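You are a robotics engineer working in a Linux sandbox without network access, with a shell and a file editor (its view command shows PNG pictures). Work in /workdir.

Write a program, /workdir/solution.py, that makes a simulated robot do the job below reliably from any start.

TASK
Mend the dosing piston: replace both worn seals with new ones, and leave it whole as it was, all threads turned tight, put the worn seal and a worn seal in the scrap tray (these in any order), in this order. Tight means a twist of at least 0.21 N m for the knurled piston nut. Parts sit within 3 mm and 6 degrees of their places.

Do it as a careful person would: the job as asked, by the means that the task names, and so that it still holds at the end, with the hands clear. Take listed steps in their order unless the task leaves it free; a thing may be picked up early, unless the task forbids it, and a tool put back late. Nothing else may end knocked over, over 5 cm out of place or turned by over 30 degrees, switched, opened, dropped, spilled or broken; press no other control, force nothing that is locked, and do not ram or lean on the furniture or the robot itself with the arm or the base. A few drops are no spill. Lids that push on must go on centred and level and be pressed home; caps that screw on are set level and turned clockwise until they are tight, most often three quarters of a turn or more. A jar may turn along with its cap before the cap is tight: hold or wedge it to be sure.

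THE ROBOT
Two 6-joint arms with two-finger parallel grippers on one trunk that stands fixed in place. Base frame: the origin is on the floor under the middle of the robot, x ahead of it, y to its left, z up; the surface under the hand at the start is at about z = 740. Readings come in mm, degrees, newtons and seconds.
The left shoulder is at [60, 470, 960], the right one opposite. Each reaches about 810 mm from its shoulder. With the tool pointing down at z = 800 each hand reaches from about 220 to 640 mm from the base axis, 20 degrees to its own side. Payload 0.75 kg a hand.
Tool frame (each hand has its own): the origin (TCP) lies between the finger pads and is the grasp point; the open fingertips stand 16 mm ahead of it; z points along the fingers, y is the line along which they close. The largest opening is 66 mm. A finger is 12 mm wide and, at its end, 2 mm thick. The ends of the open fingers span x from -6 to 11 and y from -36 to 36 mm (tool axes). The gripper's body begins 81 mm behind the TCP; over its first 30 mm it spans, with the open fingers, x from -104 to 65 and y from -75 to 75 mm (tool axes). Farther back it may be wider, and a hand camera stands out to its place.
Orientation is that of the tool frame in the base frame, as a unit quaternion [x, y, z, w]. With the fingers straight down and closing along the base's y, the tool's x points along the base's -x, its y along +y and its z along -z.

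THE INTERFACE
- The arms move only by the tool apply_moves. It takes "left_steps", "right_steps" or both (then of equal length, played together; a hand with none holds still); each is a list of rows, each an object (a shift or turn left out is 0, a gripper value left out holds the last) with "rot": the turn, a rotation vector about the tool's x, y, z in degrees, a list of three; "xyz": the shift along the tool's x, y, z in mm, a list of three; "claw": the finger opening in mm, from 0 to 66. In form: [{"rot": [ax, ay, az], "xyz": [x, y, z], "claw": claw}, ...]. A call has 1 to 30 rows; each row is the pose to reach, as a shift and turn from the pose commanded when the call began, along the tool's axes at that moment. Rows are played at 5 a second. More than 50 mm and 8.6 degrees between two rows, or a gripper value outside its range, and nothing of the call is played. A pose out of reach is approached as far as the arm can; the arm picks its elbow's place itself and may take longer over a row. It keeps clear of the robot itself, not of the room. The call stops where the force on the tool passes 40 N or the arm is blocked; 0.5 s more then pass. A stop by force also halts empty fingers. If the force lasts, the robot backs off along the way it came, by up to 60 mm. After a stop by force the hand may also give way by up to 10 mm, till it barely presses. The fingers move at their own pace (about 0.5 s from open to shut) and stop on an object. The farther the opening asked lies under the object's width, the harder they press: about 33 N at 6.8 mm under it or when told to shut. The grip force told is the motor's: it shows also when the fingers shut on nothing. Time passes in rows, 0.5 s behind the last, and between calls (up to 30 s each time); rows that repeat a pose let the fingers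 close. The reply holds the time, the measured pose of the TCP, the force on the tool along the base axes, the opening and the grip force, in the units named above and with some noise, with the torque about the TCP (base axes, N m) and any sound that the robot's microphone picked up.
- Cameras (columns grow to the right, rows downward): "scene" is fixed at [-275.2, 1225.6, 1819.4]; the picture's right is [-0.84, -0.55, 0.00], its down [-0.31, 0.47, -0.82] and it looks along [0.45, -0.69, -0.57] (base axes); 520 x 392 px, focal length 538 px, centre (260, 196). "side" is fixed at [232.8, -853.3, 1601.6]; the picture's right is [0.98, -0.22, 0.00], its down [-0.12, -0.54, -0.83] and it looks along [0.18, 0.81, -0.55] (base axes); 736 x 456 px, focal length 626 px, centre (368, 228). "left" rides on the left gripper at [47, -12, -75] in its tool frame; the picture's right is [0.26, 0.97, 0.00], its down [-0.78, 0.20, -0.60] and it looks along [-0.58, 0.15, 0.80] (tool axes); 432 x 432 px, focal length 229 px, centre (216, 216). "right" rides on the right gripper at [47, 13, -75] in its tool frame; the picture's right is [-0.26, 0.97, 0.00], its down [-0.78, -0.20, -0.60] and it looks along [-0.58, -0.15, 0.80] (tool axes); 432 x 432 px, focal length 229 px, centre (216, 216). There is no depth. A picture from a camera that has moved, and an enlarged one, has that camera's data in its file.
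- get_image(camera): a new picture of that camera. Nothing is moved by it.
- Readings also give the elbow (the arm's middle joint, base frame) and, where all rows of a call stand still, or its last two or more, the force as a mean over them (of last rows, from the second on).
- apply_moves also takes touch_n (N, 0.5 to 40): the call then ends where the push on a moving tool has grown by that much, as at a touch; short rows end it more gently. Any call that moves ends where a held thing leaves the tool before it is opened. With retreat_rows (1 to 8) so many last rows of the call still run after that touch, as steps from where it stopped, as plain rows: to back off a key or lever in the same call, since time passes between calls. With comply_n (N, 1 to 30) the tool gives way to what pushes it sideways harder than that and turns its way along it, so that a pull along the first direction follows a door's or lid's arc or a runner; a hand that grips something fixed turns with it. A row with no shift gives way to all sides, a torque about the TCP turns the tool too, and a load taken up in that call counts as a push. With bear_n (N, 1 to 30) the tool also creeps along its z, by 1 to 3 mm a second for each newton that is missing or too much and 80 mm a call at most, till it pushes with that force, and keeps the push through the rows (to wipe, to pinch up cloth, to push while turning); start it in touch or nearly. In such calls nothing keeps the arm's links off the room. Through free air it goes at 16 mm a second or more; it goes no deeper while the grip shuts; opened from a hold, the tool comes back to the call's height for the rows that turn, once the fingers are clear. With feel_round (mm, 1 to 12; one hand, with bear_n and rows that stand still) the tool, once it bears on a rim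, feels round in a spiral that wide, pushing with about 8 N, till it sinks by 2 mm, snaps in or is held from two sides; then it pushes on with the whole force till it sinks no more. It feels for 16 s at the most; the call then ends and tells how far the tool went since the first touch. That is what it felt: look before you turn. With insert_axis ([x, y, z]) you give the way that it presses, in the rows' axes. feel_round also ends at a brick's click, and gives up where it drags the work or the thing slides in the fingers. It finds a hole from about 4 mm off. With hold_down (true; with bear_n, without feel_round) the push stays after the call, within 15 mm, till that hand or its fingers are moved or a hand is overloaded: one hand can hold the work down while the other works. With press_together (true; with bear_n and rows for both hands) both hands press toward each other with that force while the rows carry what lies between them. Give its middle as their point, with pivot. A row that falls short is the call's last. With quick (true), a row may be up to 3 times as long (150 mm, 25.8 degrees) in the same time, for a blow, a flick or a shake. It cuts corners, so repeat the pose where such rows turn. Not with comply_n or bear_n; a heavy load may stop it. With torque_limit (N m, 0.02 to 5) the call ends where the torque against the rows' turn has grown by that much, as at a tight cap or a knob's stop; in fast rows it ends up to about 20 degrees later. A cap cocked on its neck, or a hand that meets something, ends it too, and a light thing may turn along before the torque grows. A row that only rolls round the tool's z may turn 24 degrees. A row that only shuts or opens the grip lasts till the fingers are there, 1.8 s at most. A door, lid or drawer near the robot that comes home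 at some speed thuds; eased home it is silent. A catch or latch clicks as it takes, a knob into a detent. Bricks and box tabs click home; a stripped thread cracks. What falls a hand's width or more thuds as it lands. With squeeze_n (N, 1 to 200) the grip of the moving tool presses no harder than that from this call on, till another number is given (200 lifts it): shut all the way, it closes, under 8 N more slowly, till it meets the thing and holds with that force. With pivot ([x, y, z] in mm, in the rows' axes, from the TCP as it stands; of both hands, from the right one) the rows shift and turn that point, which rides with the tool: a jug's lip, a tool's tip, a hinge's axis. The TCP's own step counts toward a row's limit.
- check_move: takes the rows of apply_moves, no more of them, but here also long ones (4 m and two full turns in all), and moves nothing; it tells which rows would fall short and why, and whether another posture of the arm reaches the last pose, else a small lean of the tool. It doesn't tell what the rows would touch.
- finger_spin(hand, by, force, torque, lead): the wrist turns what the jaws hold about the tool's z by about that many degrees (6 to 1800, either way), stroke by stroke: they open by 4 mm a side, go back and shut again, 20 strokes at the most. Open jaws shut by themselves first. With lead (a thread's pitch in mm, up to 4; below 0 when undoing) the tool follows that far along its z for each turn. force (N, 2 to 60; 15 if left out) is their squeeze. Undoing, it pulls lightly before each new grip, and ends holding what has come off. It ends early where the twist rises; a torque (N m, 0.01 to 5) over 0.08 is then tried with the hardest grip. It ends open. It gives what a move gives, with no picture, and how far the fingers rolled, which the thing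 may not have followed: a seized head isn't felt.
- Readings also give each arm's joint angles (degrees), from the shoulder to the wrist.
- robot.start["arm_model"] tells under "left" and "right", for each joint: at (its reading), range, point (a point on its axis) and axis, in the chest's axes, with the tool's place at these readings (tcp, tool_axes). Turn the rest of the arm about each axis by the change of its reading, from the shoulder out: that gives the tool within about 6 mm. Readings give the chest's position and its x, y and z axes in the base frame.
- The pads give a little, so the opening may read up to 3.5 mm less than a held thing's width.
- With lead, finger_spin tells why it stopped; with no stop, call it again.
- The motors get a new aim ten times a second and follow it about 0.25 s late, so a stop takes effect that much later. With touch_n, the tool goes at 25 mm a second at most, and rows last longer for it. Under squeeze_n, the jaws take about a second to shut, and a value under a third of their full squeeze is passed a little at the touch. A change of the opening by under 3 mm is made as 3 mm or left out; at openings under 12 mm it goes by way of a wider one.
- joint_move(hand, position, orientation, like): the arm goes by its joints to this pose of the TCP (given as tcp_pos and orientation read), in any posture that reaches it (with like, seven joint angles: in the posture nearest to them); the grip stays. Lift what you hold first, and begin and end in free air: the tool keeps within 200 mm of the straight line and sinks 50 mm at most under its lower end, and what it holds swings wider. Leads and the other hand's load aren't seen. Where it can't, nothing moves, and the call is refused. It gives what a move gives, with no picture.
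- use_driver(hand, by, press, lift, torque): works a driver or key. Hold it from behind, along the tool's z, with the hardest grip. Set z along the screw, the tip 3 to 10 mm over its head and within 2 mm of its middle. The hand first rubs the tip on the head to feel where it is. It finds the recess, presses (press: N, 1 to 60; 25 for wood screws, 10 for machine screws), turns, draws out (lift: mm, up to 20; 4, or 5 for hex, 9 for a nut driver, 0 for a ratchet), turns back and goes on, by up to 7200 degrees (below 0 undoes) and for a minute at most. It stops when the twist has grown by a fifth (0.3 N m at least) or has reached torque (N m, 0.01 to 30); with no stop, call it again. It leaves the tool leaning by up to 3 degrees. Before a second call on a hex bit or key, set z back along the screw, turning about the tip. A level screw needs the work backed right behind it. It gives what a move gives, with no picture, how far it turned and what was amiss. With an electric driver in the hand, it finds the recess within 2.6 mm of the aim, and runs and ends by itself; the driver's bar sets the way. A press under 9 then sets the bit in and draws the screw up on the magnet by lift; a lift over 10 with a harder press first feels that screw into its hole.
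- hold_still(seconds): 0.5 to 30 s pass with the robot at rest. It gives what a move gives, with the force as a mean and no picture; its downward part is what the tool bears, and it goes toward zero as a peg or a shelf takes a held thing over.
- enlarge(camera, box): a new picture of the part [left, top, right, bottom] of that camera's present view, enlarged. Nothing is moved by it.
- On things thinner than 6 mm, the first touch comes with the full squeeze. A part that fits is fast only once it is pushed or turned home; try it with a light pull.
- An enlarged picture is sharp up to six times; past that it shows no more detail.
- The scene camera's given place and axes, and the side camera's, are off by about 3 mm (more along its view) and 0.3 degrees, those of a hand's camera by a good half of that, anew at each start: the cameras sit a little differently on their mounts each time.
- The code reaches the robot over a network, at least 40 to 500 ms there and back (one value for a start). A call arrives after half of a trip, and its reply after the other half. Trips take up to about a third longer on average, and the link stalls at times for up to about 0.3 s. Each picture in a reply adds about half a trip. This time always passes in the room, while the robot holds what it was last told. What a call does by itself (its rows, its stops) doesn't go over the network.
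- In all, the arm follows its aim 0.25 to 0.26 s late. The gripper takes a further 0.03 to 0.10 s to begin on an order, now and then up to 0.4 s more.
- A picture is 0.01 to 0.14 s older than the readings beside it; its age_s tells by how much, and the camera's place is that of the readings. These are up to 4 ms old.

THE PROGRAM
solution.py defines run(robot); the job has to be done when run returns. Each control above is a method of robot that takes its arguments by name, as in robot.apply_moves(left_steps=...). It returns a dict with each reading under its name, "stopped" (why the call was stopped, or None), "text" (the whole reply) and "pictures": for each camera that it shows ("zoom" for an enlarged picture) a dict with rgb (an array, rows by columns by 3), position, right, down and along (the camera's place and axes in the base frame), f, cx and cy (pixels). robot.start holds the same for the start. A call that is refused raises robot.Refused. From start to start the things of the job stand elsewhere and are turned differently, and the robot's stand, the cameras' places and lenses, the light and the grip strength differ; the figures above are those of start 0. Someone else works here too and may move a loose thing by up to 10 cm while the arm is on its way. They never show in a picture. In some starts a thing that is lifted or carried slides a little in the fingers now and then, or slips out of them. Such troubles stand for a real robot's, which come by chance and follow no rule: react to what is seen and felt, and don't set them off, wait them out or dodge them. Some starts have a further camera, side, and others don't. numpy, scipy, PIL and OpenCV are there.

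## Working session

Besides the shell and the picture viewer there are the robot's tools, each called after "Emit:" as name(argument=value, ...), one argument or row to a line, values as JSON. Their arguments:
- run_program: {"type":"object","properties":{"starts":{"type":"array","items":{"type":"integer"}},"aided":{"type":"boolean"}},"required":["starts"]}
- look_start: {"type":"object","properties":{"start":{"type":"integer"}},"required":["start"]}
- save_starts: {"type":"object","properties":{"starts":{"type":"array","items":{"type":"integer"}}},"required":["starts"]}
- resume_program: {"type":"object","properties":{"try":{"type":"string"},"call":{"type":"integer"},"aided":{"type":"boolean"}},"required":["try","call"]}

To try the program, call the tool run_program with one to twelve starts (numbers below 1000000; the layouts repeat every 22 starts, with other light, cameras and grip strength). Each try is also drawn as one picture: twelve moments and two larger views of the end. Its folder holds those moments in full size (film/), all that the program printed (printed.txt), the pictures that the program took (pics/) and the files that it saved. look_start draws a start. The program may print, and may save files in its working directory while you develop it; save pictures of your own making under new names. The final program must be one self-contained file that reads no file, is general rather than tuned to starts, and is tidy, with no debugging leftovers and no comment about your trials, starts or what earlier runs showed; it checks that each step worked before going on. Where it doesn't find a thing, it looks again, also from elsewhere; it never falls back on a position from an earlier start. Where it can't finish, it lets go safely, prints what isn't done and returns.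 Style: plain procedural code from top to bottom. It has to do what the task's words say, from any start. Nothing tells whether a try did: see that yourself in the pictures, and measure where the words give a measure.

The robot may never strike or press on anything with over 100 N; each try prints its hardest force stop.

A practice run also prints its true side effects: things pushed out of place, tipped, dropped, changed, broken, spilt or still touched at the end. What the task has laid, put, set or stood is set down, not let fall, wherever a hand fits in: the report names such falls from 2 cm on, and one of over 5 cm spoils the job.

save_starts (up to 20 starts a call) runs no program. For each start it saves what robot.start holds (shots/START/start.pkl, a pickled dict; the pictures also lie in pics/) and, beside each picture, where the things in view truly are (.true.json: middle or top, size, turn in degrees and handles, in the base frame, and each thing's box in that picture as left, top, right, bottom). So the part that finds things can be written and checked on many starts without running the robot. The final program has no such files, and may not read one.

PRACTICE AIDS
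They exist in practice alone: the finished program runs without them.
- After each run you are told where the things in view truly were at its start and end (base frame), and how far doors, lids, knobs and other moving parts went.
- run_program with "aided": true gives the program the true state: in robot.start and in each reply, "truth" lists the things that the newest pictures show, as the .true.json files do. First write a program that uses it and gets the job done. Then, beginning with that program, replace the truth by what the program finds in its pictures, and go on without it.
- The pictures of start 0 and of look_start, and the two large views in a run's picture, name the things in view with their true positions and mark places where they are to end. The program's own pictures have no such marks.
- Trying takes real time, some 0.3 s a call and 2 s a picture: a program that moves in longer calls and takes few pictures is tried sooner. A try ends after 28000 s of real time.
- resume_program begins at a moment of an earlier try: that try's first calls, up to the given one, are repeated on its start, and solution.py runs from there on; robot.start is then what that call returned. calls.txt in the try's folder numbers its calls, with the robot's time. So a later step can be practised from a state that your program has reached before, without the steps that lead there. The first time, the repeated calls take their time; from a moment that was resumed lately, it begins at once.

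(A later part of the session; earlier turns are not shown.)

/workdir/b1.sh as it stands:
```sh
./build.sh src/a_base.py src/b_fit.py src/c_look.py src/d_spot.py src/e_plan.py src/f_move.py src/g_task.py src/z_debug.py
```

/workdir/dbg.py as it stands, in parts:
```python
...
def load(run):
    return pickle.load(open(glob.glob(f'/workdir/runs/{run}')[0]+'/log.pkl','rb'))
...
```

Emit:
run_program(
  starts=[15,17,18,19,20],
  aided=true,
)

```text
start 15: the program ran to its end; ended at 893 s after 587 calls; force stops 0; side effects: none; picture: runs/034_start15/film.png
truly, at the start (base frame, mm): new seal middle [519.0, 170.0, 745.0], turned 56.0 degrees; guide ring middle [442.0, 113.0, 834.0], turned -90.0 degrees; new seal middle [519.0, 35.0, 745.0], turned 26.0 degrees; follower plate middle [442.0, 113.0, 858.0], turned -90.0 degrees; knurled piston nut middle [442.0, 113.0, 872.0], turned -90.0 degrees; worn seal middle [442.0, 113.0, 820.0], turned -90.0 degrees; worn seal middle [442.0, 113.0, 847.0], turned -90.0 degrees; scrap top [339.0, 225.0, 744.0], turned -116.0 degrees; white spares box left front ear middle [330.0, -165.0, 741.0], turned to -0.0 degrees (shut 90.0, open 0.0); white spares box left side middle [422.0, -165.0, 741.0], turned to -0.0 degrees (shut 90.0, open 0.0); white spares box left back ear middle [514.0, -165.0, 741.0], turned to 0.0 degrees (shut 90.0, open 0.0); white spares box front wall middle [330.0, -272.0, 741.0], turned to -0.0 degrees (shut 90.0, open 0.0); white spares box wall top middle [301.0, -272.0, 741.0], turned to -0.0 degrees (shut 90.0, open 0.0); white spares box inner wall middle [273.0, -272.0, 741.0], turned to -0.0 degrees (shut 90.0, open 0.0); white spares box middle [422.0, -272.0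, 741.0], turned -90.0 degrees; scrap tray middle [339.0, 225.0, 754.0], turned -116.0 degrees
truly, at the end (base frame, mm): new seal middle [442.0, 113.0, 847.0], turned -57.0 degrees; guide ring middle [442.0, 112.0, 834.0], turned -93.0 degrees; new seal middle [442.0, 113.0, 820.0], turned 143.0 degrees; follower plate middle [442.0, 113.0, 858.0], turned -95.0 degrees; knurled piston nut middle [442.0, 113.0, 871.0], turned -110.0 degrees; worn seal middle [312.0, 234.0, 749.0], turned -88.0 degrees; worn seal middle [363.0, 209.0, 749.0], turned -68.0 degrees; scrap top [339.0, 220.0, 744.0], turned -116.0 degrees; knurled coil nut middle [312.0, 453.0, 748.0], turned 90.0 degrees; knurled coil nut middle [312.0, 513.0, 748.0], turned 90.0 degrees; seal tin middle [322.0, -482.0, 750.0], turned -78.0 degrees; knurled coil nut middle [312.0, 393.0, 748.0], turned 90.0 degrees; coil plug middle [377.0, 453.0, 754.0], turned -90.0 degrees; coil plug middle [377.0, 513.0, 754.0], turned -90.0 degrees; coil plug middle [377.0, 393.0, 754.0], turned -90.0 degrees; white spares box right front ear middle [330.0, -379.0, 741.0], turned to -0.0 degrees (shut 90.0, open 0.0)
truly, parts that move: white spares box left front ear turns from 90 (shut) to 0 (open) degrees: -0 at the start, -0 to -0 on the way, -0 at the end; white spares box left side turns from 90 (shut) to 0 (open) degrees: -0 at the start, -0 to -0 on the way, -0 at the end; white spares box left back ear turns from 90 (shut) to 0 (open) degrees: 0 at the start, 0 to 0 on the way, 0 at the end; white spares box front wall turns from 90 (shut) to 0 (open) degrees: -0 at the start, -0 to -0 on the way, -0 at the end; white spares box wall top turns from 90 (shut) to 0 (open) degrees: -0 at the start, -0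 to -0 on the way, -0 at the end; white spares box inner wall turns from 90 (shut) to 0 (open) degrees: -0 at the start, -0 to -0 on the way, -0 at the end; white spares box right front ear turns from 90 (shut) to 0 (open) degrees: -0 at the start, -0 to -0 on the way, -0 at the end; white spares box right side turns from 90 (shut) to 0 (open) degrees: -0 at the start, -0 to -0 on the way, -0 at the end
The nut is tight with 0.42 N m.
The piston is mended and the worn seals are in the scrap tray.

start 17: the program ran to its end; ended at 787 s after 569 calls; force stops 0; side effects: none; picture: runs/034_start17/film.png
truly, at the start (base frame, mm): new seal middle [442.0, -18.0, 745.0], turned 173.0 degrees; guide ring middle [492.0, 163.0, 834.0], turned -90.0 degrees; new seal middle [571.0, 96.0, 745.0], turned -57.0 degrees; follower plate middle [492.0, 163.0, 858.0], turned -90.0 degrees; knurled piston nut middle [492.0, 163.0, 872.0], turned -90.0 degrees; worn seal middle [492.0, 163.0, 820.0], turned -90.0 degrees; worn seal middle [492.0, 163.0, 847.0], turned -90.0 degrees; scrap top [529.0, 278.0, 744.0], turned -121.0 degrees; scrap tray middle [529.0, 278.0, 754.0], turned -121.0 degrees; white spares box left front ear middle [380.0, -115.0, 741.0], turned to -0.0 degrees (shut 90.0, open 0.0); coil plug middle [427.0, 443.0, 754.0], turned -90.0 degrees; knurled coil nut middle [362.0, 443.0, 748.0], turned 90.0 degrees; bronze silencer middle [504.0, 468.0, 770.0], turned -90.0 degrees; white spares box inner wall middle [323.0, -222.0, 741.0], turned to -0.0 degrees (shut 90.0, open 0.0); white spares box wall top middle [351.0, -222.0, 741.0], turned to -0.0 degrees (shut 90.0, open 0.0); white spares box front wall middle [380.0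, -222.0, 741.0], turned to -0.0 degrees (shut 90.0, open 0.0)
truly, at the end (base frame, mm): new seal middle [492.0, 163.0, 847.0], turned -174.0 degrees; guide ring middle [492.0, 163.0, 834.0], turned -92.0 degrees; new seal middle [492.0, 163.0, 820.0], turned -76.0 degrees; follower plate middle [492.0, 163.0, 858.0], turned -93.0 degrees; knurled piston nut middle [492.0, 163.0, 872.0], turned -22.0 degrees; worn seal middle [559.0, 262.0, 749.0], turned -76.0 degrees; worn seal middle [511.0, 295.0, 749.0], turned -107.0 degrees; scrap top [531.0, 279.0, 744.0], turned -121.0 degrees; knurled coil nut middle [362.0, 443.0, 748.0], turned 90.0 degrees; knurled coil nut middle [362.0, 503.0, 748.0], turned 90.0 degrees; seal tin middle [372.0, -432.0, 750.0], turned -78.0 degrees; knurled coil nut middle [362.0, 563.0, 748.0], turned 90.0 degrees; coil plug middle [427.0, 443.0, 754.0], turned -90.0 degrees; coil plug middle [427.0, 503.0, 754.0], turned -90.0 degrees; coil plug middle [427.0, 563.0, 754.0], turned -90.0 degrees; white spares box right front ear middle [380.0, -329.0, 741.0], turned to -0.0 degrees (shut 90.0, open 0.0)
truly, parts that move: white spares box left front ear turns from 90 (shut) to 0 (open) degrees: -0 at the start, -0 to -0 on the way, -0 at the end; white spares box inner wall turns from 90 (shut) to 0 (open) degrees: -0 at the start, -0 to -0 on the way, -0 at the end; white spares box wall top turns from 90 (shut) to 0 (open) degrees: -0 at the start, -0 to -0 on the way, -0 at the end; white spares box front wall turns from 90 (shut) to 0 (open) degrees: -0 at the start, -0 to -0 on the way, -0 at the end; white spares box right front ear turns from 90 (shut) to 0 (open) degrees: -0 at the start, -0 to -0 on the way, -0 at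 the end; white spares box left side turns from 90 (shut) to 0 (open) degrees: -0 at the start, -0 to -0 on the way, -0 at the end; white spares box left back ear turns from 90 (shut) to 0 (open) degrees: 0 at the start, 0 to 0 on the way, 0 at the end; white spares box left lid wing turns from 90 (shut) to 0 (open) degrees: 0 at the start, 0 to 0 on the way, 0 at the end
The nut is tight with 0.36 N m.
Trouble: the worn seal is not where it was. Taking stock again.
The piston is mended and the worn seals are in the scrap tray.

start 18: the program ran to its end; ended at 927 s after 585 calls; force stops 0; side effects: none; picture: runs/034_start18/film.png
truly, at the start (base frame, mm): new seal middle [449.0, 129.0, 745.0], turned -55.0 degrees; guide ring middle [442.0, 13.0, 834.0], turned -90.0 degrees; new seal middle [509.0, -140.0, 745.0], turned -39.0 degrees; follower plate middle [442.0, 13.0, 858.0], turned -90.0 degrees; knurled piston nut middle [442.0, 13.0, 872.0], turned -90.0 degrees; worn seal middle [442.0, 13.0, 820.0], turned -90.0 degrees; worn seal middle [442.0, 13.0, 847.0], turned -90.0 degrees; scrap top [378.0, -144.0, 744.0], turned 76.0 degrees; scrap tray middle [378.0, -144.0, 754.0], turned 76.0 degrees; white spares box left front ear middle [330.0, -265.0, 741.0], turned to -0.0 degrees (shut 90.0, open 0.0); white spares box left side middle [422.0, -265.0, 741.0], turned to -0.0 degrees (shut 90.0, open 0.0); white spares box left back ear middle [514.0, -266.0, 741.0], turned to 0.0 degrees (shut 90.0, open 0.0); white spares box front wall middle [330.0, -372.0, 741.0], turned to -0.0 degrees (shut 90.0, open 0.0); white spares box wall top middle [301.0, -372.0, 741.0], turned to -0.0 degrees (shut 90.0, open 0.0);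 white spares box inner wall middle [273.0, -372.0, 741.0], turned to -0.0 degrees (shut 90.0, open 0.0); knurled coil nut middle [312.0, 293.0, 748.0], turned 90.0 degrees
truly, at the end (base frame, mm): new seal middle [442.0, 12.0, 847.0], turned -67.0 degrees; guide ring middle [442.0, 12.0, 834.0], turned -89.0 degrees; new seal middle [442.0, 12.0, 820.0], turned -59.0 degrees; follower plate middle [443.0, 13.0, 858.0], turned -90.0 degrees; knurled piston nut middle [442.0, 12.0, 872.0], turned -21.0 degrees; worn seal middle [407.0, -150.0, 749.0], turned -167.0 degrees; worn seal middle [350.0, -137.0, 749.0], turned 169.0 degrees; scrap top [378.0, -143.0, 744.0], turned 76.0 degrees; knurled coil nut middle [312.0, 413.0, 748.0], turned 90.0 degrees; white spares box right front ear middle [330.0, -480.0, 741.0], turned to -0.0 degrees (shut 90.0, open 0.0); coil plug middle [377.0, 413.0, 754.0], turned -90.0 degrees; seal tin middle [322.0, -583.0, 750.0], turned -78.0 degrees; knurled coil nut middle [312.0, 353.0, 748.0], turned 90.0 degrees; white spares box inner wall middle [273.0, -372.0, 741.0], turned to -0.0 degrees (shut 90.0, open 0.0); white spares box wall top middle [301.0, -372.0, 741.0], turned to -0.0 degrees (shut 90.0, open 0.0); white spares box front wall middle [330.0, -372.0, 741.0], turned to -0.0 degrees (shut 90.0, open 0.0)
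truly, parts that move: white spares box left front ear turns from 90 (shut) to 0 (open) degrees: -0 at the start, -0 to -0 on the way, -0 at the end; white spares box left side turns from 90 (shut) to 0 (open) degrees: -0 at the start, -0 to -0 on the way, -0 at the end; white spares box left back ear turns from 90 (shut) to 0 (open) degrees: 0 at the start, 0 to 0 on the way, 0 at the end; white spares box front wall turns from 90 (shut) to 0 (open) degrees: -0 at the start, -0 to -0 on the way, -0 at the end; white spares box wall top turns from 90 (shut) to 0 (open) degrees: -0 at the start, -0 to -0 on the way, -0 at the end; white spares box inner wall turns from 90 (shut) to 0 (open) degrees: -0 at the start, -0 to -0 on the way, -0 at the end; white spares box right front ear turns from 90 (shut) to 0 (open) degrees: -0 at the start, -0 to -0 on the way, -0 at the end; white spares box right side turns from 90 (shut) to 0 (open) degrees: -0 at the start, -0 to -0 on the way, -0 at the end
The nut is tight with 0.35 N m.
The piston is mended and the worn seals are in the scrap tray.

start 19: the program ran to its end; ended at 776 s after 572 calls; force stops 0; side effects: none; picture: runs/034_start19/film.png
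truly, at the start (base frame, mm): new seal middle [528.0, 32.0, 745.0], turned 67.0 degrees; guide ring middle [492.0, 213.0, 834.0], turned -90.0 degrees; new seal middle [585.0, 144.0, 745.0], turned -121.0 degrees; follower plate middle [492.0, 213.0, 858.0], turned -90.0 degrees; knurled piston nut middle [492.0, 213.0, 872.0], turned -90.0 degrees; worn seal middle [492.0, 213.0, 820.0], turned -90.0 degrees; worn seal middle [492.0, 213.0, 847.0], turned -90.0 degrees; scrap top [358.0, 277.0, 744.0], turned 60.0 degrees; white spares box left front ear middle [380.0, -65.0, 741.0], turned to -0.0 degrees (shut 90.0, open 0.0); white spares box inner wall middle [323.0, -172.0, 741.0], turned to -0.0 degrees (shut 90.0, open 0.0); white spares box wall top middle [351.0, -172.0, 741.0], turned to -0.0 degrees (shut 90.0, open 0.0); white spares box front wall middle [380.0, -172.0, 741.0], turned to -0.0 degrees (shut 90.0, open 0.0); scrap tray middle [358.0, 277.0, 754.0], turned 60.0 degrees; white spares box left side middle [472.0, -65.0, 741.0], turned to -0.0 degrees (shut 90.0, open 0.0); white spares box middle [472.0, -172.0, 741.0], turned -90.0 degrees; knurled coil nut middle [362.0, 493.0, 748.0], turned 90.0 degrees
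truly, at the end (base frame, mm): new seal middle [492.0, 212.0, 820.0], turned 68.0 degrees; guide ring middle [492.0, 213.0, 834.0], turned -92.0 degrees; new seal middle [492.0, 213.0, 847.0], turned -6.0 degrees; follower plate middle [491.0, 213.0, 858.0], turned -93.0 degrees; knurled piston nut middle [492.0, 213.0, 871.0], turned -50.0 degrees; worn seal middle [390.0, 265.0, 749.0], turned -122.0 degrees; worn seal middle [338.0, 291.0, 749.0], turned -93.0 degrees; scrap top [363.0, 278.0, 744.0], turned 59.0 degrees; knurled coil nut middle [362.0, 493.0, 748.0], turned 90.0 degrees; knurled coil nut middle [362.0, 553.0, 748.0], turned 90.0 degrees; seal tin middle [372.0, -382.0, 750.0], turned -78.0 degrees; coil plug middle [427.0, 493.0, 754.0], turned -90.0 degrees; knurled coil nut middle [362.0, 613.0, 748.0], turned 90.0 degrees; coil plug middle [427.0, 553.0, 754.0], turned -90.0 degrees; coil plug middle [427.0, 613.0, 754.0], turned -90.0 degrees; bronze silencer middle [504.0, 518.0, 770.0], turned -90.0 degrees
truly, parts that move: white spares box left front ear turns from 90 (shut) to 0 (open) degrees: -0 at the start, -0 to -0 on the way, -0 at the end; white spares box inner wall turns from 90 (shut) to 0 (open) degrees: -0 at the start, -0 to -0 on the way, -0 at the end; white spares box wall top turns from 90 (shut) to 0 (open) degrees: -0 at the start, -0 to -0 on the way, -0 at the end; white spares box front wall turns from 90 (shut) to 0 (open) degrees: -0 at the start, -0 to -0 on the way, -0 at the end; white spares box left side turns from 90 (shut) to 0 (open) degrees: -0 at the start, -0 to -0 on the way, -0 at the end; white spares box right front ear turns from 90 (shut) to 0 (open) degrees: -0 at the start, -0 to -0 on the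 way, -0 at the end; white spares box left back ear turns from 90 (shut) to 0 (open) degrees: 0 at the start, 0 to 0 on the way, 0 at the end; white spares box left lid wing turns from 90 (shut) to 0 (open) degrees: 0 at the start, 0 to 0 on the way, 0 at the end
Trouble: the new seal is not where it was. Taking stock again.
The nut is tight with 0.38 N m.
The piston is mended and the worn seals are in the scrap tray.

start 20: the program ran to its end; ended at 727 s after 545 calls; force stops 0; side effects: none; picture: runs/034_start20/film.png
truly, at the start (base frame, mm): new seal middle [275.0, 129.0, 745.0], turned -109.0 degrees; guide ring middle [442.0, 113.0, 834.0], turned -90.0 degrees; new seal middle [458.0, -6.0, 745.0], turned -84.0 degrees; follower plate middle [442.0, 113.0, 858.0], turned -90.0 degrees; knurled piston nut middle [442.0, 113.0, 872.0], turned -90.0 degrees; worn seal middle [442.0, 113.0, 820.0], turned -90.0 degrees; worn seal middle [442.0, 113.0, 847.0], turned -90.0 degrees; scrap top [450.0, 254.0, 744.0], turned -87.0 degrees; white spares box left front ear middle [330.0, -165.0, 741.0], turned to -0.0 degrees (shut 90.0, open 0.0); white spares box left side middle [422.0, -165.0, 741.0], turned to -0.0 degrees (shut 90.0, open 0.0); white spares box wall top middle [301.0, -272.0, 741.0], turned to -0.0 degrees (shut 90.0, open 0.0); white spares box inner wall middle [273.0, -272.0, 741.0], turned to -0.0 degrees (shut 90.0, open 0.0); white spares box front wall middle [330.0, -272.0, 741.0], turned to -0.0 degrees (shut 90.0, open 0.0); white spares box left back ear middle [514.0, -165.0, 741.0], turned to 0.0 degrees (shut 90.0, open 0.0); white spares box middle [422.0, -272.0, 741.0], turned -90.0 degrees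; scrap tray middle [450.0, 254.0, 754.0], turned -87.0 degrees
truly, at the end (base frame, mm): new seal middle [442.0, 113.0, 847.0], turned -97.0 degrees; guide ring middle [442.0, 113.0, 834.0], turned -91.0 degrees; new seal middle [443.0, 113.0, 820.0], turned -98.0 degrees; follower plate middle [443.0, 112.0, 858.0], turned -92.0 degrees; knurled piston nut middle [442.0, 113.0, 872.0], turned -24.0 degrees; worn seal middle [481.0, 260.0, 749.0], turned -71.0 degrees; worn seal middle [424.0, 255.0, 749.0], turned -76.0 degrees; scrap top [454.0, 256.0, 744.0], turned -86.0 degrees; knurled coil nut middle [312.0, 453.0, 748.0], turned 90.0 degrees; knurled coil nut middle [312.0, 513.0, 748.0], turned 90.0 degrees; seal tin middle [322.0, -482.0, 750.0], turned -78.0 degrees; knurled coil nut middle [312.0, 393.0, 748.0], turned 90.0 degrees; coil plug middle [377.0, 453.0, 754.0], turned -90.0 degrees; coil plug middle [377.0, 513.0, 754.0], turned -90.0 degrees; coil plug middle [377.0, 393.0, 754.0], turned -90.0 degrees; bronze silencer middle [454.0, 488.0, 770.0], turned -90.0 degrees
truly, parts that move: white spares box left front ear turns from 90 (shut) to 0 (open) degrees: -0 at the start, -0 to -0 on the way, -0 at the end; white spares box left side turns from 90 (shut) to 0 (open) degrees: -0 at the start, -0 to -0 on the way, -0 at the end; white spares box wall top turns from 90 (shut) to 0 (open) degrees: -0 at the start, -0 to -0 on the way, -0 at the end; white spares box inner wall turns from 90 (shut) to 0 (open) degrees: -0 at the start, -0 to -0 on the way, -0 at the end; white spares box front wall turns from 90 (shut) to 0 (open) degrees: -0 at the start, -0 to -0 on the way, -0 at the end; white spares box left back ear turns from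 90 (shut) to 0 (open) degrees: 0 at the start, 0 to 0 on the way, 0 at the end; white spares box right front ear turns from 90 (shut) to 0 (open) degrees: -0 at the start, -0 to -0 on the way, -0 at the end; white spares box right side turns from 90 (shut) to 0 (open) degrees: -0 at the start, -0 to -0 on the way, -0 at the end
The nut is tight with 0.36 N m.
The piston is mended and the worn seals are in the scrap tray.
```

```bash
cd /workdir && cat > an34.py <<'E'
import pickle,sys,numpy as np,re
for run in sys.argv[1:]:
    L=pickle.load(open(f'runs/{run}/log.pkl','rb'))['log']
    def nut(n):
        for x in L[n-1][2].get('truth') or []:
            if x['name']=='knurled piston nut': return '%d/%d'%(x['yaw'],x['centre'][2])
    T=[l.split() for l in open(f'runs/{run}/log.txt')]
    print(run,'undo',[(t[4],nut(int(t[0]))) for t in T if t[2:3]==['undone']])
    print('   drag',[t[3] for t in T if t[2:3]==['drag']],' '.join('%s:%s:%s'%(t[4].split('.')[0],t[5],nut(int(t[0]))) for t in [t for t in T if t[2:3]==['turn']][-13:]))
E
python3 an34.py 034_start15 034_start17 034_start18 034_start19 034_start20 031_start4 031_start5 031_start6
```

```text
034_start15 undo [('-0.06', '-150/873'), ('-0.08', '147/874'), ('-0.1', '86/875'), ('-0.09', '25/877'), ('-0.04', '-38/878'), ('-0.04', '-100/879'), ('-0.07', '-160/880'), ('-0.03', '139/881'), ('-0.03', '77/881')]
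   drag ['0.03'] 125:0.02:179/873 149:0.03:155/873 -104:0.02:111/872 -58:0.05:65/872 -12:0.04:19/872 33:0.16:-27/872 48:0.17:-42/872 63:0.24:-57/872 78:0.23:-71/872 93:0.29:-86/872 108:0.28:-98/872 123:0.27:-98/872 137:0.42:-110/871
034_start17 undo [('-0.09', '-150/873'), ('-0.11', '148/874'), ('-0.08', '84/875'), ('-0.08', '23/877'), ('-0.11', '-36/878'), ('-0.08', '-102/879'), ('-0.09', '-168/880'), ('-0.05', '131/881')]
   drag ['0.03'] -12:0.04:25/873 33:0.05:-22/873 79:0.05:-68/873 125:0.0:-114/873 149:0.01:-139/873 -104:0.01:176/872 -58:0.08:130/872 -12:0.06:83/872 33:0.19:37/872 48:0.18:23/872 63:0.28:8/872 77:0.29:-7/872 92:0.36:-22/872
034_start18 undo [('-0.06', '-154/873'), ('-0.06', '140/874'), ('-0.07', '87/875'), ('-0.06', '26/877'), ('-0.04', '-44/878'), ('-0.06', '-115/879'), ('-0.02', '-177/880'), ('-0.03', '130/883')]
   drag ['0.0'] -58:0.04:58/873 -12:0.06:12/873 33:0.08:-34/873 79:0.03:-81/873 125:0.05:-128/873 149:0.08:-153/872 -104:0.06:162/872 -58:0.05:115/872 -12:0.08:69/872 33:0.23:23/872 48:0.27:9/872 63:0.33:-6/872 78:0.35:-21/872
034_start19 undo [('-0.09', '-151/873'), ('-0.06', '149/874'), ('-0.05', '85/875'), ('-0.06', '21/877'), ('-0.08', '-41/878'), ('-0.08', '-98/879'), ('-0.06', '-164/880'), ('-0.06', '133/881')]
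   drag ['0.04'] 149:0.04:19/876 149:0.02:75/875 149:0.07:144/874 149:0.05:-152/873 -104:0.03:164/872 -58:0.04:117/872 -12:0.04:71/872 32:0.13:25/872 47:0.21:9/872 62:0.2:-6/872 78:0.25:-21/872 93:0.33:-36/872 107:0.38:-50/871
034_start20 undo [('-0.07', '-149/873'), ('-0.1', '150/874'), ('-0.09', '88/875'), ('-0.05', '28/877'), ('-0.03', '-36/878'), ('-0.08', '-98/879'), ('-0.05', '-159/880'), ('-0.04', '141/881')]
   drag ['0.04'] -12:0.03:31/873 33:0.03:-14/873 79:0.04:-58/873 125:0.03:-104/873 149:0.02:-128/873 -104:0.05:-172/872 -58:0.05:142/872 -12:0.01:96/872 33:-0.01:50/872 79:0.24:6/872 94:0.24:-5/872 109:0.27:-9/872 124:0.36:-23/872
031_start4 undo [('-0.03', '-148/873'), ('-0.05', '147/874'), ('-0.04', '84/875'), ('-0.05', '23/877'), ('-0.09', '-38/878'), ('-0.08', '-107/879'), ('-0.04', '-170/880'), ('0.0', '130/881')]
   drag ['-0.0'] 79:0.04:129/873 125:0.04:83/873 149:0.04:59/873 -104:0.04:15/872 -58:0.05:-31/872 -12:0.07:-77/872 33:0.16:-122/872 48:0.08:-133/872 63:0.24:-143/872 77:0.26:-157/872 92:0.28:-171/872 107:0.34:175/872 122:0.39:162/871
031_start5 undo [('-0.12', '-150/873'), ('-0.06', '148/874'), ('-0.07', '86/875'), ('-0.07', '25/877'), ('-0.09', '-35/878'), ('-0.08', '-101/879'), ('-0.09', '-164/880'), ('-0.05', '134/881')]
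   drag ['0.02'] -59:0.01:23/873 -13:0.03:-24/873 33:0.06:-71/873 78:0.07:-117/873 124:0.06:-163/873 148:0.08:173/873 -104:0.05:134/872 -58:0.08:92/872 -12:0.01:46/872 33:0.04:0/872 78:0.31:-44/872 93:0.33:-59/872 108:0.41:-74/872
031_start6 undo [('-0.07', '-150/873'), ('-0.06', '146/874'), ('-0.02', '84/875'), ('-0.08', '22/877'), ('-0.08', '-37/878'), ('-0.05', '-105/879'), ('-0.07', '-170/880'), ('-0.06', '129/881')]
   drag ['0.03'] -12:0.04:6/873 33:0.01:-40/873 79:0.04:-86/873 125:0.06:-131/873 149:0.08:-156/873 -104:0.07:160/872 -58:0.04:115/872 -12:0.05:69/872 33:0.05:23/872 78:0.26:-12/872 94:0.23:-27/872 109:0.34:-42/872 123:0.44:-56/871
```

```bash
cd /workdir && cp -r src bak/src_034 && python3 final.py && grep -c "note\|#D\|#F" solution.py; grep -n "note" solution.py | cut -c1-140
```

```text
undefined set() unused {'run', '_'}
1565 lines, longest 152
3
212:    """After a move through free air: notes how far each motor's aim is off, by the joints that have moved and those that stuck."""
556:    """The place of a thing that stands level, or None. The tilt that it seems to have is the hand's, and is noted."""
1145:    The grip that is noted sets it down near enough to flat for it to settle so."""
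```

Emit:
run_program(
  starts=[200],
)

```text
start 200: the program ran to its end; ended at 855 s after 596 calls; force stops 0; side effects: none; picture: runs/035_start200/film.png
truly, at the start (base frame, mm): new seal middle [363.0, -94.0, 745.0], turned 148.0 degrees; guide ring middle [392.0, 63.0, 834.0], turned -90.0 degrees; new seal middle [466.0, -128.0, 745.0], turned 30.0 degrees; follower plate middle [392.0, 63.0, 858.0], turned -90.0 degrees; knurled piston nut middle [392.0, 63.0, 872.0], turned -90.0 degrees; worn seal middle [392.0, 63.0, 820.0], turned -90.0 degrees; worn seal middle [392.0, 63.0, 847.0], turned -90.0 degrees; scrap top [410.0, 191.0, 744.0], turned -69.0 degrees; scrap tray middle [410.0, 191.0, 754.0], turned -69.0 degrees; white spares box left side middle [372.0, -215.0, 741.0], turned to -0.0 degrees (shut 90.0, open 0.0); white spares box left front ear middle [280.0, -215.0, 741.0], turned to -0.0 degrees (shut 90.0, open 0.0); white spares box left back ear middle [464.0, -216.0, 741.0], turned to 0.0 degrees (shut 90.0, open 0.0); coil plug middle [327.0, 343.0, 754.0], turned -90.0 degrees; knurled coil nut middle [262.0, 343.0, 748.0], turned 90.0 degrees; bronze silencer middle [404.0, 367.0, 770.0], turned -90.0 degrees; white spares box middle [372.0, -322.0, 741.0], turned -90.0 degrees
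truly, at the end (base frame, mm): new seal middle [392.0, 62.0, 847.0], turned 178.0 degrees; guide ring middle [392.0, 62.0, 834.0], turned -92.0 degrees; new seal middle [393.0, 62.0, 820.0], turned -43.0 degrees; follower plate middle [392.0, 63.0, 858.0], turned -171.0 degrees; knurled piston nut middle [392.0, 62.0, 872.0], turned -49.0 degrees; worn seal middle [389.0, 180.0, 749.0], turned -159.0 degrees; worn seal middle [440.0, 202.0, 749.0], turned -53.0 degrees; scrap top [413.0, 190.0, 744.0], turned -68.0 degrees; seal tin middle [272.0, -533.0, 750.0], turned -78.0 degrees; knurled coil nut middle [262.0, 463.0, 748.0], turned 90.0 degrees; coil plug middle [327.0, 463.0, 754.0], turned -90.0 degrees; knurled coil nut middle [262.0, 403.0, 748.0], turned 90.0 degrees; coil plug middle [327.0, 402.0, 754.0], turned -90.0 degrees; bronze silencer middle [404.0, 437.0, 770.0], turned -90.0 degrees; white spares box right front ear middle [280.0, -430.0, 741.0], turned to -0.0 degrees (shut 90.0, open 0.0); fuse carton middle [362.0, -537.0, 750.0], turned -96.0 degrees
truly, parts that move: white spares box left side turns from 90 (shut) to 0 (open) degrees: -0 at the start, -0 to -0 on the way, -0 at the end; white spares box left front ear turns from 90 (shut) to 0 (open) degrees: -0 at the start, -0 to -0 on the way, -0 at the end; white spares box left back ear turns from 90 (shut) to 0 (open) degrees: 0 at the start, 0 to 0 on the way, 0 at the end; white spares box right front ear turns from 90 (shut) to 0 (open) degrees: -0 at the start, -0 to -0 on the way, -0 at the end; white spares box right side turns from 90 (shut) to 0 (open) degrees: -0 at the start, -0 to -0 on the way, -0 at the end; white spares box wall top turns from 90 (shut) to 0 (open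) degrees: -0 at the start, -0 to -0 on the way, -0 at the end; white spares box front wall turns from 90 (shut) to 0 (open) degrees: -0 at the start, -0 to -0 on the way, -0 at the end; white spares box inner wall turns from 90 (shut) to 0 (open) degrees: -0 at the start, -0 to -0 on the way, -0 at the end
Trouble: the new seal is not where it was. Taking stock again.
The nut is tight with 0.38 N m.
The piston is mended and the worn seals are in the scrap tray.
```

View /workdir/runs/035_start200/film.png

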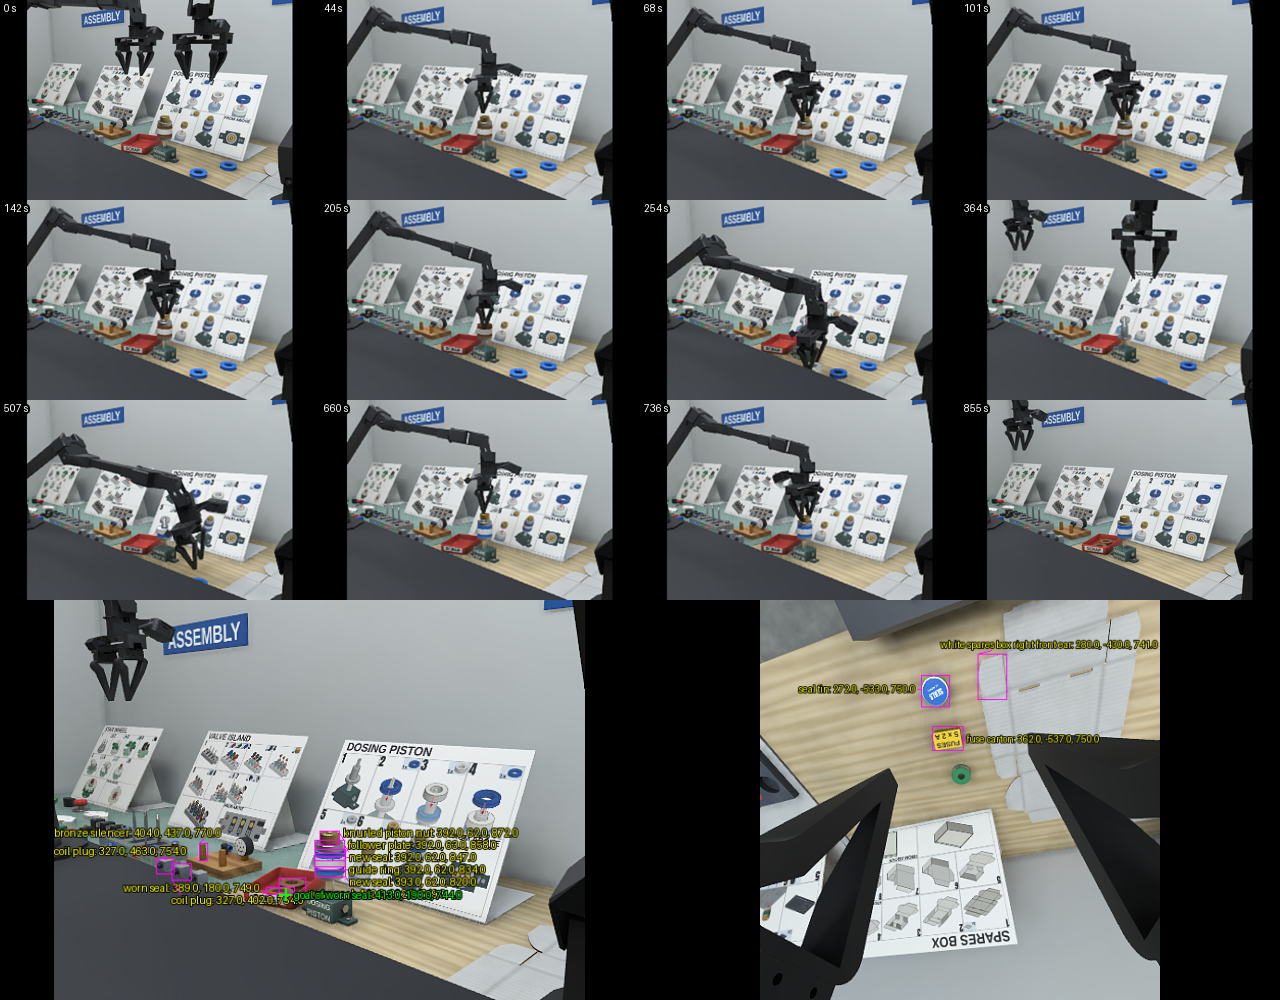

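```bash
cd /workdir && cp solution.py bak/final_035.py; bash b1.sh
```

```text
(no output)
```

Emit:
run_program(
  starts=[300,301,302,303,304,305,306,307,308,309,310,311],
  aided=true,
)

```text
start 300: the program ran to its end; ended at 946 s after 601 calls; force stops 0; side effects: none; picture: runs/036_start300/film.png
truly, at the start (base frame, mm): new seal middle [348.0, 156.0, 745.0], turned -125.0 degrees; guide ring middle [442.0, 163.0, 834.0], turned -90.0 degrees; new seal middle [500.0, 75.0, 745.0], turned -107.0 degrees; follower plate middle [442.0, 163.0, 858.0], turned -90.0 degrees; knurled piston nut middle [442.0, 163.0, 872.0], turned -90.0 degrees; worn seal middle [442.0, 163.0, 820.0], turned -90.0 degrees; worn seal middle [442.0, 163.0, 847.0], turned -90.0 degrees; scrap top [460.0, 304.0, 744.0], turned -91.0 degrees; white spares box left front ear middle [330.0, -115.0, 741.0], turned to -0.0 degrees (shut 90.0, open 0.0); scrap tray middle [460.0, 304.0, 754.0], turned -91.0 degrees; coil plug middle [377.0, 443.0, 754.0], turned -90.0 degrees; bronze silencer middle [454.0, 468.0, 770.0], turned -90.0 degrees; white spares box left side middle [422.0, -115.0, 741.0], turned to -0.0 degrees (shut 90.0, open 0.0); pressure gauge middle [510.0, 468.0, 778.0], turned -90.0 degrees; knurled coil nut middle [312.0, 443.0, 748.0], turned 90.0 degrees; coil plug middle [377.0, 503.0, 754.0], turned -90.0 degrees
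truly, at the end (base frame, mm): new seal middle [442.0, 163.0, 820.0], turned 12.0 degrees; guide ring middle [442.0, 162.0, 834.0], turned -142.0 degrees; new seal middle [442.0, 163.0, 847.0], turned -64.0 degrees; follower plate middle [442.0, 163.0, 858.0], turned 28.0 degrees; knurled piston nut middle [442.0, 163.0, 871.0], turned -58.0 degrees; worn seal middle [435.0, 308.0, 749.0], turned -56.0 degrees; worn seal middle [497.0, 306.0, 749.0], turned 179.0 degrees; scrap top [466.0, 306.0, 744.0], turned -92.0 degrees; knurled coil nut middle [312.0, 443.0, 748.0], turned 90.0 degrees; knurled coil nut middle [312.0, 503.0, 748.0], turned 90.0 degrees; seal tin middle [322.0, -432.0, 750.0], turned -78.0 degrees; coil plug middle [377.0, 443.0, 754.0], turned -90.0 degrees; knurled coil nut middle [312.0, 563.0, 748.0], turned 90.0 degrees; coil plug middle [377.0, 503.0, 754.0], turned -90.0 degrees; coil plug middle [377.0, 563.0, 754.0], turned -90.0 degrees; bronze silencer middle [454.0, 468.0, 770.0], turned -90.0 degrees
truly, parts that move: white spares box left front ear turns from 90 (shut) to 0 (open) degrees: -0 at the start, -0 to -0 on the way, -0 at the end; white spares box left side turns from 90 (shut) to 0 (open) degrees: -0 at the start, -0 to -0 on the way, -0 at the end; white spares box right front ear turns from 90 (shut) to 0 (open) degrees: -0 at the start, -0 to -0 on the way, -0 at the end; white spares box left back ear turns from 90 (shut) to 0 (open) degrees: 0 at the start, 0 to 0 on the way, 0 at the end; white spares box left lid wing turns from 90 (shut) to 0 (open) degrees: 0 at the start, 0 to 0 on the way, 0 at the end; white spares box front wall turns from 90 (shut) to 0 (open) degrees: -0 at the start, -0 to -0 on the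 way, -0 at the end; white spares box wall top turns from 90 (shut) to 0 (open) degrees: -0 at the start, -0 to -0 on the way, -0 at the end; white spares box inner wall turns from 90 (shut) to 0 (open) degrees: -0 at the start, -0 to -0 on the way, -0 at the end
Trouble: the follower plate is not where it was. Taking stock again.
Trouble: the new seal hung askew on the spindle. Taking stock again.
The nut is tight with 0.42 N m.
The piston is mended and the worn seals are in the scrap tray.

start 301: the program ran to its end; ended at 954 s after 548 calls; force stops 0; side effects: none; picture: runs/036_start301/film.png
truly, at the start (base frame, mm): new seal middle [519.0, 170.0, 745.0], turned 56.0 degrees; guide ring middle [442.0, 113.0, 834.0], turned -90.0 degrees; new seal middle [519.0, 35.0, 745.0], turned 26.0 degrees; follower plate middle [442.0, 113.0, 858.0], turned -90.0 degrees; knurled piston nut middle [442.0, 113.0, 872.0], turned -90.0 degrees; worn seal middle [442.0, 113.0, 820.0], turned -90.0 degrees; worn seal middle [442.0, 113.0, 847.0], turned -90.0 degrees; scrap top [339.0, 225.0, 744.0], turned -116.0 degrees; white spares box left front ear middle [330.0, -165.0, 741.0], turned to -0.0 degrees (shut 90.0, open 0.0); white spares box left side middle [422.0, -165.0, 741.0], turned to -0.0 degrees (shut 90.0, open 0.0); scrap tray middle [339.0, 225.0, 754.0], turned -116.0 degrees; white spares box left back ear middle [514.0, -165.0, 741.0], turned to 0.0 degrees (shut 90.0, open 0.0); white spares box front wall middle [330.0, -272.0, 741.0], turned to -0.0 degrees (shut 90.0, open 0.0); white spares box wall top middle [301.0, -272.0, 741.0], turned to -0.0 degrees (shut 90.0, open 0.0); white spares box middle [422.0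, -272.0, 741.0], turned -90.0 degrees; white spares box inner wall middle [273.0, -272.0, 741.0], turned to -0.0 degrees (shut 90.0, open 0.0)
truly, at the end (base frame, mm): new seal middle [442.0, 113.0, 847.0], turned -57.0 degrees; guide ring middle [442.0, 113.0, 834.0], turned -93.0 degrees; new seal middle [442.0, 113.0, 820.0], turned 135.0 degrees; follower plate middle [442.0, 112.0, 858.0], turned -94.0 degrees; knurled piston nut middle [442.0, 113.0, 871.0], turned -44.0 degrees; worn seal middle [312.0, 234.0, 749.0], turned -85.0 degrees; worn seal middle [365.0, 210.0, 749.0], turned -67.0 degrees; scrap top [338.0, 222.0, 744.0], turned -116.0 degrees; knurled coil nut middle [312.0, 453.0, 748.0], turned 90.0 degrees; seal tin middle [322.0, -482.0, 750.0], turned -78.0 degrees; knurled coil nut middle [312.0, 513.0, 748.0], turned 90.0 degrees; knurled coil nut middle [312.0, 393.0, 748.0], turned 90.0 degrees; coil plug middle [377.0, 453.0, 754.0], turned -90.0 degrees; coil plug middle [377.0, 513.0, 754.0], turned -90.0 degrees; coil plug middle [377.0, 393.0, 754.0], turned -90.0 degrees; white spares box right front ear middle [330.0, -379.0, 741.0], turned to -0.0 degrees (shut 90.0, open 0.0)
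truly, parts that move: white spares box left front ear turns from 90 (shut) to 0 (open) degrees: -0 at the start, -0 to -0 on the way, -0 at the end; white spares box left side turns from 90 (shut) to 0 (open) degrees: -0 at the start, -0 to -0 on the way, -0 at the end; white spares box left back ear turns from 90 (shut) to 0 (open) degrees: 0 at the start, 0 to 0 on the way, 0 at the end; white spares box front wall turns from 90 (shut) to 0 (open) degrees: -0 at the start, -0 to -0 on the way, -0 at the end; white spares box wall top turns from 90 (shut) to 0 (open) degrees: -0 at the start, -0 to -0 on the way, -0 at the end; white spares box inner wall turns from 90 (shut) to 0 (open) degrees: -0 at the start, -0 to -0 on the way, -0 at the end; white spares box right front ear turns from 90 (shut) to 0 (open) degrees: -0 at the start, -0 to -0 on the way, -0 at the end; white spares box right side turns from 90 (shut) to 0 (open) degrees: -0 at the start, -0 to -0 on the way, -0 at the end
The nut is tight with 0.41 N m.
The piston is mended and the worn seals are in the scrap tray.

start 302: the program ran to its end; ended at 831 s after 607 calls; force stops 0; side effects: none; picture: runs/036_start302/film.png
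truly, at the start (base frame, mm): new seal middle [297.0, -35.0, 745.0], turned 140.0 degrees; guide ring middle [442.0, 13.0, 834.0], turned -90.0 degrees; new seal middle [483.0, -130.0, 745.0], turned 101.0 degrees; follower plate middle [442.0, 13.0, 858.0], turned -90.0 degrees; knurled piston nut middle [442.0, 13.0, 872.0], turned -90.0 degrees; worn seal middle [442.0, 13.0, 820.0], turned -90.0 degrees; worn seal middle [442.0, 13.0, 847.0], turned -90.0 degrees; scrap top [445.0, 146.0, 744.0], turned -78.0 degrees; scrap tray middle [445.0, 146.0, 754.0], turned -78.0 degrees; white spares box left front ear middle [330.0, -265.0, 741.0], turned to -0.0 degrees (shut 90.0, open 0.0); coil plug middle [377.0, 293.0, 754.0], turned -90.0 degrees; knurled coil nut middle [312.0, 293.0, 748.0], turned 90.0 degrees; white spares box left side middle [422.0, -265.0, 741.0], turned to -0.0 degrees (shut 90.0, open 0.0); bronze silencer middle [454.0, 317.0, 770.0], turned -90.0 degrees; pressure gauge middle [510.0, 317.0, 778.0], turned -90.0 degrees; coil plug middle [377.0, 353.0, 754.0], turned -90.0 degrees
truly, at the end (base frame, mm): new seal middle [442.0, 12.0, 847.0], turned -160.0 degrees; guide ring middle [442.0, 12.0, 834.0], turned -90.0 degrees; new seal middle [442.0, 12.0, 820.0], turned 65.0 degrees; follower plate middle [442.0, 13.0, 858.0], turned -91.0 degrees; knurled piston nut middle [442.0, 13.0, 872.0], turned -28.0 degrees; worn seal middle [418.0, 138.0, 749.0], turned -174.0 degrees; worn seal middle [475.0, 149.0, 749.0], turned -158.0 degrees; scrap top [448.0, 144.0, 744.0], turned -78.0 degrees; white spares box right front ear middle [330.0, -480.0, 741.0], turned to -0.0 degrees (shut 90.0, open 0.0); knurled coil nut middle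 [312.0, 413.0, 748.0], turned 90.0 degrees; seal tin middle [322.0, -583.0, 750.0], turned -78.0 degrees; white spares box inner wall middle [273.0, -372.0, 741.0], turned to -0.0 degrees (shut 90.0, open 0.0); white spares box wall top middle [301.0, -372.0, 741.0], turned to -0.0 degrees (shut 90.0, open 0.0); coil plug middle [377.0, 413.0, 754.0], turned -90.0 degrees; white spares box front wall middle [330.0, -372.0, 741.0], turned to -0.0 degrees (shut 90.0, open 0.0); knurled coil nut middle [312.0, 353.0, 748.0], turned 90.0 degrees
truly, parts that move: white spares box left front ear turns from 90 (shut) to 0 (open) degrees: -0 at the start, -0 to -0 on the way, -0 at the end; white spares box left side turns from 90 (shut) to 0 (open) degrees: -0 at the start, -0 to -0 on the way, -0 at the end; white spares box right front ear turns from 90 (shut) to 0 (open) degrees: -0 at the start, -0 to -0 on the way, -0 at the end; white spares box inner wall turns from 90 (shut) to 0 (open) degrees: -0 at the start, -0 to -0 on the way, -0 at the end; white spares box left back ear turns from 90 (shut) to 0 (open) degrees: 0 at the start, 0 to 0 on the way, 0 at the end; white spares box wall top turns from 90 (shut) to 0 (open) degrees: -0 at the start, -0 to -0 on the way, -0 at the end; white spares box front wall turns from 90 (shut) to 0 (open) degrees: -0 at the start, -0 to -0 on the way, -0 at the end; white spares box left lid wing turns from 90 (shut) to 0 (open) degrees: 0 at the start, 0 to 0 on the way, 0 at the end
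The nut is tight with 0.39 N m.
The piston is mended and the worn seals are in the scrap tray.

start 303: the program ran to its end; ended at 828 s after 576 calls; force stops 0; side effects: none; picture: runs/036_start303/film.png
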